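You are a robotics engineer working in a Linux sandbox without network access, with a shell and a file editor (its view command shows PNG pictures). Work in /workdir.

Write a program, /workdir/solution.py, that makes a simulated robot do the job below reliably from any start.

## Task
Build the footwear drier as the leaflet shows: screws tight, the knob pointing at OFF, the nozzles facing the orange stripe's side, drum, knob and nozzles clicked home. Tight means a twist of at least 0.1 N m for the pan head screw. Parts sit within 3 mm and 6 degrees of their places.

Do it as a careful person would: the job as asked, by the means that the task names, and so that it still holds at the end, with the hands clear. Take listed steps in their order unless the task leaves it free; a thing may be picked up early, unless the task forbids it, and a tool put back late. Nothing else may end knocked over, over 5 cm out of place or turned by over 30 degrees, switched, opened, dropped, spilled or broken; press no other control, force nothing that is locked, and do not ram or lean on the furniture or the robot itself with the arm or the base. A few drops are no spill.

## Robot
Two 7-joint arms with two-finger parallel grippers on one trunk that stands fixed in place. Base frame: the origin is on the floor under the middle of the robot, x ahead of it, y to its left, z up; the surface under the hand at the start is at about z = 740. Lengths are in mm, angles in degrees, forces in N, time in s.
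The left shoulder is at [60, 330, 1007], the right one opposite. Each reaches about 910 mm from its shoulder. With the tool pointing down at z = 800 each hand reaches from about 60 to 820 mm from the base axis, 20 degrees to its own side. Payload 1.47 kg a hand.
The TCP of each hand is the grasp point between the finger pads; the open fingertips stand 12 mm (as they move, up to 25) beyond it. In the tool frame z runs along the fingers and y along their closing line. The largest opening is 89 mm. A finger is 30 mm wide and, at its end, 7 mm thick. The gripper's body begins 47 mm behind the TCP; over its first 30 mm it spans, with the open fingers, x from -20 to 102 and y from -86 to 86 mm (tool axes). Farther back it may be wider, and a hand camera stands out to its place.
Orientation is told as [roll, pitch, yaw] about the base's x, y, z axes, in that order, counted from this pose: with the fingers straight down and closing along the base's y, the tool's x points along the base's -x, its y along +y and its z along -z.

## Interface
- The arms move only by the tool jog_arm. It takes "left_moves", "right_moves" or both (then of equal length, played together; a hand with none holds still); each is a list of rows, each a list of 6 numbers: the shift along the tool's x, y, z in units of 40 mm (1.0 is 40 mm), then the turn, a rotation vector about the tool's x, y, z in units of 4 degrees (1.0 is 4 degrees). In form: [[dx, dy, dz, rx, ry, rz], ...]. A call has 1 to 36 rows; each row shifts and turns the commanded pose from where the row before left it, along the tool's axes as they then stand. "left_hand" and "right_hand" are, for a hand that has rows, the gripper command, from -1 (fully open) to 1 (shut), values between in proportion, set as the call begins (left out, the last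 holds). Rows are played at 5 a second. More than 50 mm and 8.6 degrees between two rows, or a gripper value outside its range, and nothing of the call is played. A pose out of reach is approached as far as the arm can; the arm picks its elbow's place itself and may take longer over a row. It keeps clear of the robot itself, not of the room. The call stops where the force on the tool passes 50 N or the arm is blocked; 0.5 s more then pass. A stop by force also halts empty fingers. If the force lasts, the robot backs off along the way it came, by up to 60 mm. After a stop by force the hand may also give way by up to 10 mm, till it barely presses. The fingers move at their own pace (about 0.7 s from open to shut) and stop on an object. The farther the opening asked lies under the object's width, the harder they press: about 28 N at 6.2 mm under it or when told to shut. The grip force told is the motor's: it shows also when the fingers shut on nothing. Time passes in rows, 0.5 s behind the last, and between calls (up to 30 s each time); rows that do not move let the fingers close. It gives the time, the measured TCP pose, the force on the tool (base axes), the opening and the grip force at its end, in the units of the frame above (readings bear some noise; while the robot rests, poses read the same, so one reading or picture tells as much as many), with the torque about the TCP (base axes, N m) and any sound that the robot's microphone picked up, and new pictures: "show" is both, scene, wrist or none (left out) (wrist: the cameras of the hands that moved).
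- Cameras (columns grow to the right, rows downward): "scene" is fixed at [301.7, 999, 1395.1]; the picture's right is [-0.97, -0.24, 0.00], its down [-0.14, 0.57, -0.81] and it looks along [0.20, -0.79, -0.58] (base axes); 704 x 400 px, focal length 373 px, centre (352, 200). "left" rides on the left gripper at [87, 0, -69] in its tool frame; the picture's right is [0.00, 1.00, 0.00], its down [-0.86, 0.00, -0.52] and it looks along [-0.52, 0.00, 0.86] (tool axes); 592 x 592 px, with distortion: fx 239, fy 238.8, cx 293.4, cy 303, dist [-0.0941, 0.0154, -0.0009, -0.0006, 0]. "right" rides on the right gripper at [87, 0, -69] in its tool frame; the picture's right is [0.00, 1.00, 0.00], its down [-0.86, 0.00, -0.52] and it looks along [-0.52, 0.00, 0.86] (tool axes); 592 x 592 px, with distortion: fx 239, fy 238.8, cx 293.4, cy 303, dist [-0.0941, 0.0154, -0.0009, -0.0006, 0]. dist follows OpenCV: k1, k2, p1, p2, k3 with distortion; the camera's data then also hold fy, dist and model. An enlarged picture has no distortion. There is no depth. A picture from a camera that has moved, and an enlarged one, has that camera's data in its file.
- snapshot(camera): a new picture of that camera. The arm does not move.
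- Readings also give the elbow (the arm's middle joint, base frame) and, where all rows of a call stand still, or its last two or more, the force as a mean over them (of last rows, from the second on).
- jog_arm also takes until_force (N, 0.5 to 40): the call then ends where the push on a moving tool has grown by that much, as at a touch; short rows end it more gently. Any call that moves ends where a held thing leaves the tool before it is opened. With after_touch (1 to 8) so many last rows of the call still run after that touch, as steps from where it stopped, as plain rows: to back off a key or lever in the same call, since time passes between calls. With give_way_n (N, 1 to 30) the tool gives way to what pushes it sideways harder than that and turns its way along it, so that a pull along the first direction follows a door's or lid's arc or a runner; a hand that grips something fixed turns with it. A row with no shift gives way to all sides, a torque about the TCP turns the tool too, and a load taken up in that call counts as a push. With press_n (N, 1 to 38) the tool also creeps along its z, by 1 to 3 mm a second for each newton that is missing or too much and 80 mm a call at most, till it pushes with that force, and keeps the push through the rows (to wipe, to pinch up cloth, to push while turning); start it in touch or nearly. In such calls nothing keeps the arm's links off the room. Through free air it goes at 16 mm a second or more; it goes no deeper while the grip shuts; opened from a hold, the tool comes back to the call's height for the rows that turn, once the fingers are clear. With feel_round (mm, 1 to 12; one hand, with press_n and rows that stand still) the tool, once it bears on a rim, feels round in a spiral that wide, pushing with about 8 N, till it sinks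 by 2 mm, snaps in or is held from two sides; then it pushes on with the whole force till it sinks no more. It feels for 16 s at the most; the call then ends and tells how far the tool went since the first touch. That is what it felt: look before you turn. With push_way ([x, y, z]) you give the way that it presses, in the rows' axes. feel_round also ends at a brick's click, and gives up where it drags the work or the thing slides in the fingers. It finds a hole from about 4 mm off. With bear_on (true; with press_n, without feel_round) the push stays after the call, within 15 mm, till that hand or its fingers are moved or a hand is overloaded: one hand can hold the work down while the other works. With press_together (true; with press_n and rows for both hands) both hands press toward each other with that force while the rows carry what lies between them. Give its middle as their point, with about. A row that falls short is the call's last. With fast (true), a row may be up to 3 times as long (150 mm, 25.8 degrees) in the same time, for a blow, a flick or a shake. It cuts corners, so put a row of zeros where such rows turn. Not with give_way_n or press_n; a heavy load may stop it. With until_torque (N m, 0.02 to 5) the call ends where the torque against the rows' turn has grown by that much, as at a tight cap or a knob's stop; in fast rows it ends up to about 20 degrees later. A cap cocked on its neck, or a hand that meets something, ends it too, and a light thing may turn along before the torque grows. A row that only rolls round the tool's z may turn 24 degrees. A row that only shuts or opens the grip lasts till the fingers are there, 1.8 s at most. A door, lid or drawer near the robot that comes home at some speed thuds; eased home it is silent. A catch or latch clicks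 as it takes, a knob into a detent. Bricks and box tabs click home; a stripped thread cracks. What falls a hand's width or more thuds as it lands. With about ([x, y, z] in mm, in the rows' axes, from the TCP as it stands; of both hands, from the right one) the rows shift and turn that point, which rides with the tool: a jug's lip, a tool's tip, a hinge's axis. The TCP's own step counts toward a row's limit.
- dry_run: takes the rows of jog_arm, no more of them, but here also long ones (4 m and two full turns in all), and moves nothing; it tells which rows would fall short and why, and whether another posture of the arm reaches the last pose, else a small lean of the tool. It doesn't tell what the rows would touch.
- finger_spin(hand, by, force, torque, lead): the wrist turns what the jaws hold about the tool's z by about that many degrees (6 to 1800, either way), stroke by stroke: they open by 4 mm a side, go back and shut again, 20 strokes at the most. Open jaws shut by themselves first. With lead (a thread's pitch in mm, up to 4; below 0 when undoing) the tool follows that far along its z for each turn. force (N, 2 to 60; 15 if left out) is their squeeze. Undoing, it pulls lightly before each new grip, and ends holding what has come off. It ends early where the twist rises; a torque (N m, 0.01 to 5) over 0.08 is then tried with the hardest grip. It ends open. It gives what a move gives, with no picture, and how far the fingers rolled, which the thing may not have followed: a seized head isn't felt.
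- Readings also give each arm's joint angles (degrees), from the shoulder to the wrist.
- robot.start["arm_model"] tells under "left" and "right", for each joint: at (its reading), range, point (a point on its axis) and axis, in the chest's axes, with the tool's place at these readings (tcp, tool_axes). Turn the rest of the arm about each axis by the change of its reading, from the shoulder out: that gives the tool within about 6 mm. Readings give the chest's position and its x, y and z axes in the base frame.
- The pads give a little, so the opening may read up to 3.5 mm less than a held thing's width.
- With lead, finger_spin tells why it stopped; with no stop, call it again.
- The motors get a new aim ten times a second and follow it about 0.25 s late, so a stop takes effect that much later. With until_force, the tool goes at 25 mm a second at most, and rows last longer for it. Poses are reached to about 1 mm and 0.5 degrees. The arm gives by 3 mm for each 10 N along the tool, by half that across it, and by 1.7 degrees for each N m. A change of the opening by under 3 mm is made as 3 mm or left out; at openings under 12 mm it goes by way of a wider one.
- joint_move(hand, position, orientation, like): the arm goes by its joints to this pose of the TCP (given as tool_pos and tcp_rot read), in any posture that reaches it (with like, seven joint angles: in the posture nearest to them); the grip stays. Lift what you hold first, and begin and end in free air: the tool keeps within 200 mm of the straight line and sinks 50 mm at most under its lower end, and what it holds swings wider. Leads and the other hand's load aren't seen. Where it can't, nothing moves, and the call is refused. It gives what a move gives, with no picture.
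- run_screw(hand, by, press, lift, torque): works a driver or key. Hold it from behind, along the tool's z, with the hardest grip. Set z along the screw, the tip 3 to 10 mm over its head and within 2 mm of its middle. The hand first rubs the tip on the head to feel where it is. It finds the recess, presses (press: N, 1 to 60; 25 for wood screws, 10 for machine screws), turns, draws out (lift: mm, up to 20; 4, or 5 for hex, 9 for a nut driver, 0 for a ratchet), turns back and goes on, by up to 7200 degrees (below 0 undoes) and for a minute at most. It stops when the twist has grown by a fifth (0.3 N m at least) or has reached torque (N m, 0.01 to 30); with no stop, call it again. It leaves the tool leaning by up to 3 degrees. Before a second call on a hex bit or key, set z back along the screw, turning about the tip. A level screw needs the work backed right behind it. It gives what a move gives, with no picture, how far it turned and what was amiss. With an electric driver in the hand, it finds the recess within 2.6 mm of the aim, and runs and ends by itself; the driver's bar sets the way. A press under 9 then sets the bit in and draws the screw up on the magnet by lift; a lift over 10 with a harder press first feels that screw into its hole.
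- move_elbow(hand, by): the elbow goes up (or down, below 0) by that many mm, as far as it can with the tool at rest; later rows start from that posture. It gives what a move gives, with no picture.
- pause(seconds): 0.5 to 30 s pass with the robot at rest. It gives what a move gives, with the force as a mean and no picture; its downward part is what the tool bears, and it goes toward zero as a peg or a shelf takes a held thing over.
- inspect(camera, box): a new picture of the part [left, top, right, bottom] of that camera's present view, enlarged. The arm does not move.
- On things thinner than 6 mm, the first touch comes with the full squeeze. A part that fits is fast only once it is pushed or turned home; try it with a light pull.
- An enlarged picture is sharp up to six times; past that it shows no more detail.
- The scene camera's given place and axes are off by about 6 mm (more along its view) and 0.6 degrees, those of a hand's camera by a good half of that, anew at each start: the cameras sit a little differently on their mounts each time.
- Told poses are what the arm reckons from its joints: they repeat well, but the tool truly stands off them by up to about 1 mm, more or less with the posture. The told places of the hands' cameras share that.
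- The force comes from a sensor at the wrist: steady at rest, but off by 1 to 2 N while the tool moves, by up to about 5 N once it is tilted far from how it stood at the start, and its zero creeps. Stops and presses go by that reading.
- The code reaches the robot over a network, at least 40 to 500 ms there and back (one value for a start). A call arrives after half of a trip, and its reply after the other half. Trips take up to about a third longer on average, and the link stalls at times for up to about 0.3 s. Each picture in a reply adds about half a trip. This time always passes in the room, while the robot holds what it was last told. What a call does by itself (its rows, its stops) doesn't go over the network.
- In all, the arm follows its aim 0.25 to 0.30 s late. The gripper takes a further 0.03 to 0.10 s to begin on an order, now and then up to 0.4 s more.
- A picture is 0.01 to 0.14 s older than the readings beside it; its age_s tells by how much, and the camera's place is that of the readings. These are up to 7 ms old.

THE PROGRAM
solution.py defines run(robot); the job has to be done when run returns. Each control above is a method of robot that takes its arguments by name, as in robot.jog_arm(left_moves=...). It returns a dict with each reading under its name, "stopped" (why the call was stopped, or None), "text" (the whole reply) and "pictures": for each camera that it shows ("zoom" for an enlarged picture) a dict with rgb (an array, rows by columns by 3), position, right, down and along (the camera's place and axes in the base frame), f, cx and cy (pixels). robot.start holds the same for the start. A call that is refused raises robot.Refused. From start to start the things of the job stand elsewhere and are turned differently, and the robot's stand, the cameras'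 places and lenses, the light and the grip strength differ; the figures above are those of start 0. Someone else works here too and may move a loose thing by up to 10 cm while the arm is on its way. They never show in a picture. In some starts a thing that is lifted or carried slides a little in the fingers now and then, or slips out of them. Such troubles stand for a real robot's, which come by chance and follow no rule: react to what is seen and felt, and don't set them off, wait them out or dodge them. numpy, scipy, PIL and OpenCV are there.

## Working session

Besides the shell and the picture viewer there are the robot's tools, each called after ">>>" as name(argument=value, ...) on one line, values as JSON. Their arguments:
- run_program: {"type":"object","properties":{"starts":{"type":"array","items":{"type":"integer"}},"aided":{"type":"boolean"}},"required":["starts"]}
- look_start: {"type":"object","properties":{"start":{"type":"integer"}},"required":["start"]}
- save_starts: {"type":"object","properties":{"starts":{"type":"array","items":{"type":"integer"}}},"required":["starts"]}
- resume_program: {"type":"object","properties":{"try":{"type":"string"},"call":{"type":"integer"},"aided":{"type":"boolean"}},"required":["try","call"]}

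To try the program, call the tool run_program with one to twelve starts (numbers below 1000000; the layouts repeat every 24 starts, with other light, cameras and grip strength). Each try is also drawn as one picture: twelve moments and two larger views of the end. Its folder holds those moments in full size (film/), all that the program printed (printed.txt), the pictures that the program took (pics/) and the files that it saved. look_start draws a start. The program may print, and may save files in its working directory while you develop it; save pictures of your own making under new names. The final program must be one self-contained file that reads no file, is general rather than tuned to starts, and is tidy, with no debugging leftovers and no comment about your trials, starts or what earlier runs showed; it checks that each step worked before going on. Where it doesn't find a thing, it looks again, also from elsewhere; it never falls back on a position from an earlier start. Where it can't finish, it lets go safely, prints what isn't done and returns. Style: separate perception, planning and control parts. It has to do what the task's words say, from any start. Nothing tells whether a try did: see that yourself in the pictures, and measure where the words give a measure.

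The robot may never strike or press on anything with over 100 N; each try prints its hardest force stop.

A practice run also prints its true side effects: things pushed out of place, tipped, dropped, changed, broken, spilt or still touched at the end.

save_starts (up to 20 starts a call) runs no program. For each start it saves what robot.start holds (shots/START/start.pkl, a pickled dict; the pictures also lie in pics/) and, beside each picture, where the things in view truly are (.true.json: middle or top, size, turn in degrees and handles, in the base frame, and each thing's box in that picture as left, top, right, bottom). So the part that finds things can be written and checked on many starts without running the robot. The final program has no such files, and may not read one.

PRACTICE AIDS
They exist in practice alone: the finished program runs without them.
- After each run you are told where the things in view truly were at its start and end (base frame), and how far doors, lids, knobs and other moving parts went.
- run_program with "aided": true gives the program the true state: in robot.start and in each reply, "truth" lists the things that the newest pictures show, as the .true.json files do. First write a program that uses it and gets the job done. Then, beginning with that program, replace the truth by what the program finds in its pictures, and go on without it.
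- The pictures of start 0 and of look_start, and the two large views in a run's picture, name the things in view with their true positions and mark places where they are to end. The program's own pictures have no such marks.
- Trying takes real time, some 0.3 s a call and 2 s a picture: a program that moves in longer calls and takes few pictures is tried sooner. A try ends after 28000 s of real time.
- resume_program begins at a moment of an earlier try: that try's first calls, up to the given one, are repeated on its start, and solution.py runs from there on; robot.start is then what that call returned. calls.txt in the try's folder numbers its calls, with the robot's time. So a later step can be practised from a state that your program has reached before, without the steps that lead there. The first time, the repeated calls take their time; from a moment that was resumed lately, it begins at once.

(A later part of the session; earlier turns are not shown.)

View /tmp/v.png

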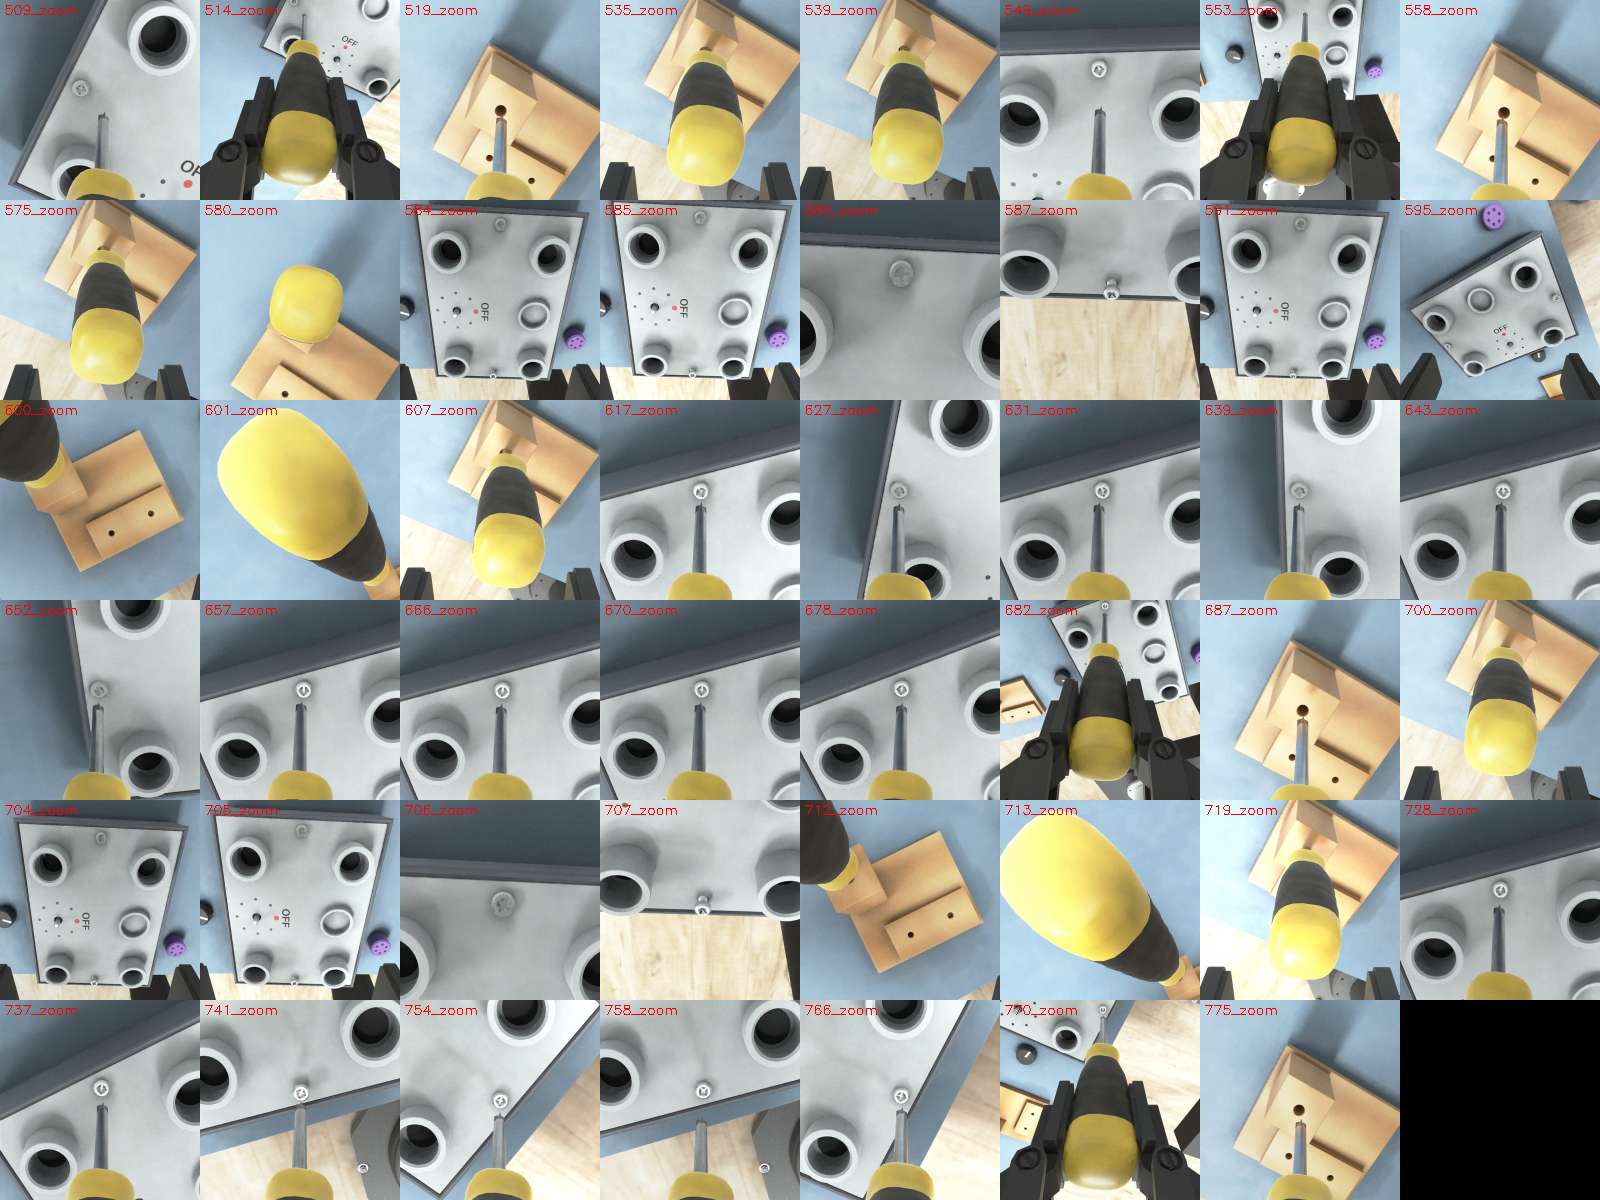

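```bash
cd /workdir; grep -h run_screw runs/03[45]_*/calls.log | grep -v "None None" | sed -E 's/\[-?[0-9.]+, -?[0-9.]+, -?[0-9.]+, -?[0-9.]+, -?[0-9.]+, -?[0-9.]+, -?[0-9.]+\]//' | cut -c1-520 | head -12; echo; grep -h "driven" -B4 runs/03[45]_*/log.txt | grep -E "refit case|driven" | cut -c1-110 | awk 'NR<=120'
```

```text
450 976.5 run_screw l {'hand': 'left', 'by': 3600, 'press': 10, 'lift': 4, 'torque': 0.25} [607.0, 132.8, 977.3] [-0.7, 0.9, 41.5] [-1.0, 0.0, 0.0] 33.2  [219.9, 312.0, 1257.1] the twist has grown None []
467 1175.6 run_screw l {'hand': 'left', 'by': 3600, 'press': 10, 'lift': 4, 'torque': 0.25} [598.2, 324.7, 977.7] [0.1, 4.1, 161.9] [-0.6, -0.4, -0.4] 33.2  [160.9, 332.9, 1286.8] the twist has grown None []
406 791.8 run_screw l {'hand': 'left', 'by': 3600, 'press': 10, 'lift': 4, 'torque': 0.25} [668.5, 418.0, 982.1] [-0.2, 2.2, 21.3] [0.2, 0.3, -1.8] 33.9  [250.9, 433.2, 1211.1] the bit has found no recess None []
452 959.8 run_screw l {'hand': 'left', 'by': 3600, 'press': 10, 'lift': 4, 'torque': 0.25} [664.1, 411.0, 979.5] [0.4, 1.4, -53.4] [0.1, -0.2, 0.7] 33.9  [246.2, 329.0, 1239.0] the force on the tool passed its limit at 50 N (the readings are from after the stop); the commanded pose is now the measured one None []
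466 1093.3 run_screw l {'hand': 'left', 'by': 3600, 'press': 10, 'lift': 4, 'torque': 0.25} [661.9, 398.6, 981.0] [0.3, 2.3, 45.2] [0.4, -0.3, -1.1] 33.9  [243.1, 383.0, 1235.1] it turns freely and follows no thread None []
509 1211.3 run_screw l {'hand': 'left', 'by': 3600, 'press': 10, 'lift': 4, 'torque': 0.25} [667.6, 408.6, 977.9] [0.2, 0.0, 119.9] [0.2, -0.2, -0.6] 33.6  [243.0, 371.0, 1238.0] the twist has grown None []
556 1451.9 run_screw l {'hand': 'left', 'by': 3600, 'press': 10, 'lift': 4, 'torque': 0.25} [473.6, 403.8, 978.2] [0.2, 3.2, 147.0] [0.1, -0.3, -1.2] 33.6  [52.0, 337.1, 1304.1] the twist has grown None []
969 1995.8 run_screw l {'hand': 'left', 'by': 3600, 'press': 10, 'lift': 4, 'torque': 0.25} [617.2, 366.8, 979.5] [-0.9, 2.7, 50.5] [0.2, -0.1, 0.1] 31.1  [197.1, 360.0, 1268.9] the twist has grown None []
1020 2236.1 run_screw l {'hand': 'left', 'by': 3600, 'press': 10, 'lift': 4, 'torque': 0.25} [569.1, 180.1, 974.9] [-0.2, 0.9, 127.3] [0.2, 0.3, -0.2] 29.1  [165.2, 309.9, 1284.9] the twist has grown None []
1129 2223.9 run_screw l {'hand': 'left', 'by': 3600, 'press': 10, 'lift': 4, 'torque': 0.25} [541.8, 139.2, 980.8] [-0.1, 2.1, 109.9] [-0.1, 0.0, -1.1] 29.7  [148.0, 305.8, 1290.1] the twist has grown None []
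1335 2592.7 run_screw l {'hand': 'left', 'by': 3600, 'press': 10, 'lift': 4, 'torque': 0.25} [544.3, 137.9, 978.6] [-0.3, 0.2, 134.6] [0.1, 0.5, -0.7] 33.9  [153.0, 297.0, 1287.9] the twist has grown None []
1351 2784.4 run_screw l {'hand': 'left', 'by': 3600, 'press': 10, 'lift': 4, 'torque': 0.25} [582.4, 326.8, 978.1] [0.9, 5.4, -176.8] [-0.1, 0.0, -1.1] 33.6  [141.0, 331.0, 1293.0] the twist has grown None []

 981.7 #457     refit case True 0.65 d[1.5, -0.6, -0.1, 0.0, -0.0, 0.1] ERR[0.7, 0.1, -0.1] tilt 0/0 yaw+0 
 981.7 #457   driven fast True sunk 4.6 
1178.7 #472     refit case True 0.69 d[0.3, 0.3, -0.2, -0.0, 0.0, 0.1] ERR[-1.1, 0.2, 0.1] tilt 0/0 yaw+0 
1178.7 #472   driven fast True sunk 5.1 
 796.5 #413     refit case True 0.66 d[1.6, -0.2, 0.7, 0.0, 0.0, -0.0] ERR[0.5, 0.4, 0.3] tilt 0/0 yaw+0 
 796.5 #413   driven fast False sunk 0.5 
 963.2 #457     refit case True 0.64 d[1.1, -0.6, 0.2, -0.0, 0.0, -0.1] ERR[-0.3, -0.5, 0.2] tilt 0/0 yaw+0 
 963.2 #457   driven fast False sunk 3.0 
1096.4 #471     refit case True 0.65 d[1.1, 0.1, 0.5, 0.0, 0.0, -0.0] ERR[-0.3, 0.5, 0.2] tilt 0/0 yaw+0 
1096.4 #471   driven fast False sunk 1.5 
1215.2 #514     refit case True 0.7 d[0.1, 0.8, 0.4, 0.0, 0.0, -0.1] ERR[-1.3, 1.2, 0.4] tilt 0/0 yaw+0 
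1215.2 #514   driven fast True sunk 4.4 
1454.8 #561     refit case True 0.66 d[0.1, 0.7, -0.1, 0.0, -0.0, 0.0] ERR[-1.1, 0.7, 0.2] tilt 0/0 yaw+0 
1454.8 #561   driven fast True sunk 5.5 
1999.2 #974     refit case True 0.66 d[0.7, -0.7, 0.6, -0.0, -0.0, -0.1] ERR[1.2, 1.1, 0.9] tilt 0/0 yaw+0 
1999.2 #974   driven fast True sunk 6.0 
2242.4 #1028     refit case True 0.68 d[0.8, -0.2, 0.2, -0.0, 0.0, -0.0] ERR[1.3, 2.6, 0.6] tilt 0/0 yaw+0 
2242.4 #1028   driven fast True sunk 6.0 
2228.6 #1136     refit case True 0.59 d[0.5, 0.1, -0.2, 0.0, -0.0, 0.0] ERR[0.8, 0.3, 0.3] tilt 0/0 yaw+0 
2228.6 #1136   driven fast False sunk 2.7 
2595.6 #1340     refit case True 0.63 d[0.2, 0.4, -0.2, 0.0, -0.0, 0.1] ERR[0.2, 0.3, 0.2] tilt 0/0 yaw+0 
2595.6 #1340   driven fast True sunk 4.3 
2787.2 #1356     refit case True 0.69 d[-0.3, 0.3, 0.1, 0.0, 0.0, -0.1] ERR[-0.4, -0.4, 0.1] tilt 0/0 yaw+0 
2787.2 #1356   driven fast True sunk 5.3 
1013.2 #470     refit case True 0.68 d[0.9, 0.4, -0.1, 0.0, -0.0, -0.2] ERR[0.3, 0.3, -0.1] tilt 0/0 yaw+0 
1013.2 #470   driven fast True sunk 4.5 
1249.6 #519     refit case True 0.63 d[0.6, 0.7, -0.1, -0.0, 0.0, -0.0] ERR[0.4, 1.0, 0.4] tilt 0/0 yaw+0 
1249.6 #519   driven fast True sunk 6.0 
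1317.5 #539     refit case True 0.71 d[0.8, 1.0, -0.5, -0.0, -0.0, -0.1] ERR[0.2, 0.7, -0.0] tilt 0/0 yaw+0 
1317.5 #539   driven fast True sunk 4.6 
1551.3 #586     refit case True 0.7 d[-0.8, -0.6, 0.1, -0.0, 0.0, -0.1] ERR[-1.2, -0.2, 0.4] tilt 0/0 yaw+0 
1551.3 #586   driven fast True sunk 4.8 
1057.3 #520     refit case True 0.69 d[-0.2, -0.2, -0.1, 0.0, -0.0, 0.0] ERR[-0.8, 0.3, 0.1] tilt 0/0 yaw+0 
1057.3 #520   driven fast False sunk 2.3 
1197.8 #571     refit case False 0.36 d[0.0, -0.0, 0.2, 0.0, -0.0, -0.0] ERR[3.2, 14.9, 0.5] tilt 0/0 yaw-2 
1197.8 #571   driven fast False sunk 4.4 
1411.5 #670     refit case True 0.75 d[0.5, -1.8, 0.3, 0.0, -0.0, -0.0] ERR[0.4, -1.3, 0.4] tilt 0/0 yaw+0 
1411.5 #670   driven fast True sunk 4.3 
1624.9 #685     refit case True 0.7 d[0.5, 0.4, -0.5, 0.0, -0.0, 0.0] ERR[0.2, 0.4, -0.0] tilt 0/0 yaw+0 
1624.9 #685   driven fast False sunk 1.7 
1727.0 #698     refit case True 0.68 d[1.7, -0.3, -0.2, 0.0, 0.0, 0.0] ERR[1.5, -0.2, 0.2] tilt 0/0 yaw+0 
1727.0 #698   driven fast False sunk 1.5 
1817.3 #740     refit case True 0.71 d[1.8, -0.3, -0.4, 0.0, -0.0, -0.0] ERR[1.5, -0.4, 0.2] tilt 0/0 yaw+0 
1817.3 #740   driven fast True sunk 4.6 
1052.6 #464     refit case True 0.79 d[1.4, 0.3, -0.2, 0.0, 0.0, 0.1] ERR[0.7, 1.1, 0.1] tilt 0/0 yaw+0 
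1052.6 #464   driven fast True sunk 4.9 
1319.1 #508     refit case True 0.71 d[2.0, -1.2, 0.2, -0.0, -0.0, -0.1] ERR[2.1, -0.3, 0.7] tilt 0/0 yaw+0 
1319.1 #508   driven fast False sunk 0.7 
1399.4 #550     refit case True 0.72 d[0.3, 0.4, -0.0, 0.0, -0.0, 0.0] ERR[0.7, 1.0, 0.5] tilt 0/0 yaw+0 
1399.4 #550   driven fast True sunk 4.8 
1103.3 #483     refit case True 0.73 d[0.6, 0.8, -0.1, 0.0, -0.0, 0.0] ERR[-0.6, 2.6, 0.5] tilt 0/0 yaw+0 
1103.3 #483   driven fast True sunk 6.0 
1323.0 #526     refit case True 0.72 d[1.6, 1.1, -0.4, 0.0, -0.0, -0.1] ERR[-0.1, 2.1, 0.1] tilt 0/0 yaw+0 
1323.0 #526   driven fast True sunk 5.3 
 995.9 #457     refit case True 0.67 d[0.6, 0.9, -0.0, 0.0, -0.0, -0.0] ERR[-0.0, 0.8, 0.2] tilt 0/0 yaw+0 
 995.9 #457   driven fast True sunk 4.3 
1160.3 #500     refit case True 0.69 d[0.1, -0.6, -0.2, 0.0, -0.0, -0.0] ERR[-1.2, -1.1, 0.3] tilt 0/0 yaw+0 
1160.3 #500   driven fast False sunk 2.8 
1276.5 #513     refit case True 0.7 d[1.1, 0.5, -0.2, 0.0, -0.0, 0.1] ERR[0.9, -0.0, 0.3] tilt 0/0 yaw+0 
1276.5 #513   driven fast True sunk 5.2 
1182.6 #472     refit case True 0.73 d[0.1, 0.2, -0.0, -0.0, -0.0, 0.1] ERR[-0.2, 0.5, 0.2] tilt 0/0 yaw+0 
1182.6 #472   driven fast True sunk 4.6 
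1350.5 #513     refit case True 0.75 d[1.5, -0.6, 0.2, -0.0, -0.0, -0.0] ERR[1.2, 0.6, 0.6] tilt 0/0 yaw+0 
1350.5 #513   driven fast False sunk 0.0 
1534.0 #561     refit case True 0.75 d[-0.3, -0.3, 0.1, -0.0, 0.0, 0.1] ERR[-0.3, 0.9, 0.4] tilt 0/0 yaw+0 
1534.0 #561   driven fast True sunk 3.7 
1214.7 #483     refit case True 0.69 d[0.0, -1.2, -0.0, -0.0, 0.0, 0.0] ERR[-1.8, -0.7, 0.2] tilt 0/0 yaw+0 
1214.7 #483   driven fast False sunk 4.1 
1325.8 #525     refit case True 0.76 d[0.2, -0.4, -0.1, -0.0, 0.0, -0.0] ERR[-1.8, 0.0, -0.1] tilt 0/0 yaw+0 
1325.8 #525   driven fast True sunk 4.3 
1377.5 #537     refit case True 0.7 d[2.1, 0.6, -0.4, -0.0, 0.0, -0.1] ERR[0.5, 1.3, -0.1] tilt 0/0 yaw+0 
1377.5 #537   driven fast False sunk 3.5 
1832.7 #696     refit case True 0.68 d[1.1, 1.0, -0.1, -0.0, 0.0, 0.1] ERR[-0.2, 1.4, -0.2] tilt 0/0 yaw+0 
1832.7 #696   driven fast True sunk 5.0 
1089.4 #484     refit case True 0.67 d[-0.9, 0.1, -0.2, -0.0, 0.0, 0.2] ERR[-1.6, 0.2, 0.1] tilt 0/0 yaw+0 
1089.4 #484   driven fast True sunk 5.3 
1308.3 #535     refit case True 0.6 d[1.3, 0.4, 0.2, 0.0, 0.0, -0.1] ERR[0.1, 1.2, 0.4] tilt 0/0 yaw+0 
1308.3 #535   driven fast True sunk 4.7 
1236.4 #589     refit case True 0.67 d[1.2, -0.2, 0.2, -0.0, -0.0, -0.0] ERR[-0.1, -0.1, 0.1] tilt 0/0 yaw+0 
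1236.4 #589   driven fast True sunk 4.2 
1447.2 #632     refit case True 0.67 d[1.1, -0.4, -0.2, -0.0, -0.0, -0.0] ERR[0.7, 0.1, -0.2] tilt 0/0 yaw+0 
1447.2 #632   driven fast True sunk 6.0 
 972.8 #364     refit case True 0.68 d[0.3, -0.7, 0.6, 0.0, -0.0, 0.2] ERR[-0.5, -1.1, 0.3] tilt 0/0 yaw+0 
 972.8 #364   driven fast False sunk 0.0 
1657.4 #671     refit case True 0.7 d[0.1, -0.7, 0.4, 0.0, 0.0, -0.0] ERR[-0.3, -0.8, -0.2] tilt 0/0 yaw+0 
1657.4 #671   driven fast True sunk 4.3 
1921.9 #743     refit case True 0.69 d[0.3, -0.3, -0.3, 0.0, 0.0, -0.2] ERR[0.3, -1.1, -0.3] tilt 0/0 yaw+0 
1921.9 #743   driven fast True sunk 4.5 
 953.7 #407     refit case True 0.72 d[-0.4, -0.8, 0.1, -0.0, -0.0, 0.0] ERR[-0.8, -0.4, 0.0] tilt 0/0 yaw+0 
 953.7 #407   driven fast True sunk 5.0 
1012.8 #424     refit case True 0.7 d[1.1, -0.6, -0.4, -0.0, 0.0, -0.1] ERR[1.0, 0.6, 0.3] tilt 0/0 yaw+0 
1012.8 #424   driven fast False sunk 6.0 
1263.4 #477     refit case True 0.65 d[1.1, -1.0, -0.1, -0.0, -0.0, -0.2] ERR[1.2, 0.2, 0.2] tilt 0/0 yaw+0 
1263.4 #477   driven fast True sunk 6.0 
1097.8 #503     refit case True 0.71 d[-0.4, -1.0, -0.3, -0.0, -0.0, 0.0] ERR[-0.7, -0.5, 0.0] tilt 0/0 yaw+0 
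1097.8 #503   driven fast True sunk 4.8 
1226.3 #543     refit case True 0.72 d[0.3, -1.3, -0.5, -0.0, 0.0, 0.0] ERR[-0.1, -0.9, -0.0] tilt 0/0 yaw+0 
1226.3 #543   driven fast False sunk 0.0 
1385.1 #558     refit case True 0.7 d[1.1, -0.2, -0.4, -0.0, 0.0, -0.1] ERR[1.0, 0.7, 0.1] tilt 0/0 yaw+0 
1385.1 #558   driven fast True sunk 4.8 
 974.2 #439     refit case True 0.67 d[1.7, -0.5, -0.5, 0.0, -0.0, -0.0] ERR[0.3, 1.9, 0.1] tilt 0/0 yaw+0 
 974.2 #439   driven fast True sunk 5.6 
1200.8 #482     refit case True 0.67 d[-0.4, 0.1, 0.1, 0.0, 0.0, 0.1] ERR[-0.8, 0.5, 0.3] tilt 0/0 yaw+0 
1200.8 #482   driven fast True sunk 4.6 
 920.4 #425     refit case True 0.72 d[1.2, -0.4, 0.2, 0.0, -0.0, 0.0] ERR[0.2, 0.7, 0.2] tilt 0/0 yaw+0 
 920.4 #425   driven fast True sunk 4.0 
1150.4 #441     refit case True 0.68 d[1.5, -0.8, -0.0, 0.0, 0.0, -0.0] ERR[1.0, 0.4, 0.5] tilt 0/0 yaw+0 
1150.4 #441   driven fast True sunk 4.5 
```

```bash
cd /workdir; ls; ls dev dev/src; cat dev/build.sh; wc -l dev/src/*; diff -r dev/src dev/src_046 | head -300
```

```text
__pycache__
data
dev
pics
runs
shots
solution.py
start0
dev:
ba.py
base.py
build.sh
c.sh
cal0.npy
edit.py
exp.py
fk.py
hook.py
ins.py
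last.py
lg.sh
load.py
m.py
meas.py
mkexp.sh
mont.py
mountL.npy
mountR.npy
old
over.sh
pics.py
pm.py
rect.py
replay.py
resume.txt
screws.py
sheet.py
show.sh
src
src_031
src_032
src_034
src_035
src_038
src_046

dev/src:
10_geometry.py
20_models.py
25_kinds.py
30_fit.py
35_search.py
40_world.py
50_planning.py
60_control.py
65_skills.py
70_job.py
#!/bin/bash
# build.sh [extra files]: concatenates the sources (and development hooks) into solution.py
cd /workdir; cat dev/src/*.py "$@" > solution.py; python3 -m py_compile solution.py && wc -l solution.py
   288 dev/src/10_geometry.py
   167 dev/src/20_models.py
   136 dev/src/25_kinds.py
   235 dev/src/30_fit.py
   491 dev/src/35_search.py
   332 dev/src/40_world.py
   506 dev/src/50_planning.py
   152 dev/src/60_control.py
   592 dev/src/65_skills.py
   239 dev/src/70_job.py
  3138 total
diff -r dev/src/40_world.py dev/src_046/40_world.py
21,38d20
< def end_for_end(thing, pose):
<     return pose @ about(thing.shape.centre, turn(X, 180))
< 
< 
< def end_in_view(thing, radius, views, others):
<     """The sharpest view of either end of a round thing, if one is good enough, and its pose with that end as its top."""
<     found = [(1.2, None, thing.pose)]
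<     for view, pose in itertools.product(views, (thing.pose, end_for_end(thing, thing.pose))):
<         ring = carry(pose, lathe((radius, thing.kind.height)))
<         if view.sees(ring, others).mean() > 0.9:
<             found.append((view.focal[0] / norm(view.eye - ring[0]) * unit(view.eye - ring[0]) @ pose[:3, 2], view, pose))
<     return max(found, key=lambda option: option[0])[1:]
< 
< 
< def brightness(view, points):
<     return np.log(view.sample(view.rgb, points).mean(-1) + 8)
< 
< 
40,60c22,31
<     """The scent pod's pose, with the end that shows a ring of six dots as its top."""
<     view, pose = end_in_view(pod, 9, views, others)
<     if view is None:
<         return pod.pose
<     rings = carry(pose, lathe(*((radius, POD.height) for radius in (7.5, 8.3, 9)), sides=48)).reshape(3, -1, 3)
<     dotted = np.abs(np.fft.rfft(brightness(view, rings))[:, 6]).max() / 48
<     return pose if dotted > 0.12 else end_for_end(pod, pose) if dotted < 0.06 else pod.pose
< 
< 
< def pointer_on_top(knob, views, others):
<     """The knob's pose, with its pointer where a close view shows the bright bar. Its round outline cannot tell that."""
<     view, pose = end_in_view(knob, 13, views, others)
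<     if view is None:
<         return knob.pose
<     strips = box(np.arange(-3.25, 3.3, 0.5), np.arange(1.5, 13), (KNOB.height,))
<     turned = pose @ np.array([turn(Z, yaw) @ shift(side) for yaw in range(0, 360, 2) for side in np.linspace(-1.5, 1.5, 9)])
<     contrast = 2 * (brightness(view, carry_all(turned, strips)) * np.sign(1.75 - np.abs(strips[:, 0]))).mean(1)
<     if contrast.max() < 0.25:
<         return end_for_end(knob, pose) if contrast.max() < 0.12 else knob.pose
<     pose = frame(turned[contrast.argmax(), :3, :3], pose[:3, 3])
<     return fit(Body(KNOB.shape, pose), views, (0.4, 0.4, 0.2, 0.02, 0.02, 6), others, pose[:3, :3])[0]
---
>     """The scent pod's pose, turned end for end if a close view shows its ring of six dots at the other end."""
>     verdicts = []
>     for view, (height, side) in itertools.product(views, ((POD.height, 1), (0, -1))):
>         rings = carry(pod.pose, lathe(*((radius, height) for radius in (7.5, 8.3, 9)), sides=48))
>         sharpness = view.focal[0] / norm(view.eye - pod.heart) * side * unit(view.eye - rings[0]) @ pod.pose[:3, 2]
>         if sharpness > 1.2 and view.sees(rings, others).mean() > 0.9:
>             light = np.log(view.sample(view.rgb, rings).mean(1) + 8).reshape(3, -1)
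>             dotted = np.abs(np.fft.rfft(light)[:, 6]).max() / 48
>             verdicts.append((sharpness, side * ((dotted > 0.12) * 1 - (dotted < 0.06))))
>     return pod.pose @ about(POD.shape.centre, turn(X, 180 * (max(verdicts, default=(0, 0))[1] < 0)))
169d139
<         """Takes a fitted pose, and corrects it by the marks on the thing's top."""
171,172c141,142
<         if thing.kind in (POD, KNOB):
<             thing.pose = (dots_on_top if thing.kind is POD else pointer_on_top)(thing, views, self.besides(thing))
---
>         if thing.kind is POD:
>             thing.pose = dots_on_top(thing, views, self.besides(thing))
305,307c275
<         fits = [fit(Body(thing.shape, thing.pose @ turn(Z, yaw)), views, (0.5, 0.5, 2.5, 1.5, 1.5, spin), others,
<                     pivot=thing.pose[:3, 3]) for yaw in range(0, 360 if thing.kind is NOZZLE else 1, 8)]
<         pose, support = max(fits, key=lambda result: result[1] + 0.06 * (result is fits[0]))
---
>         pose, support = fit(thing, views, (0.5, 0.5, 2.5, 1.5, 1.5, spin), others, pivot=thing.pose[:3, 3])
```

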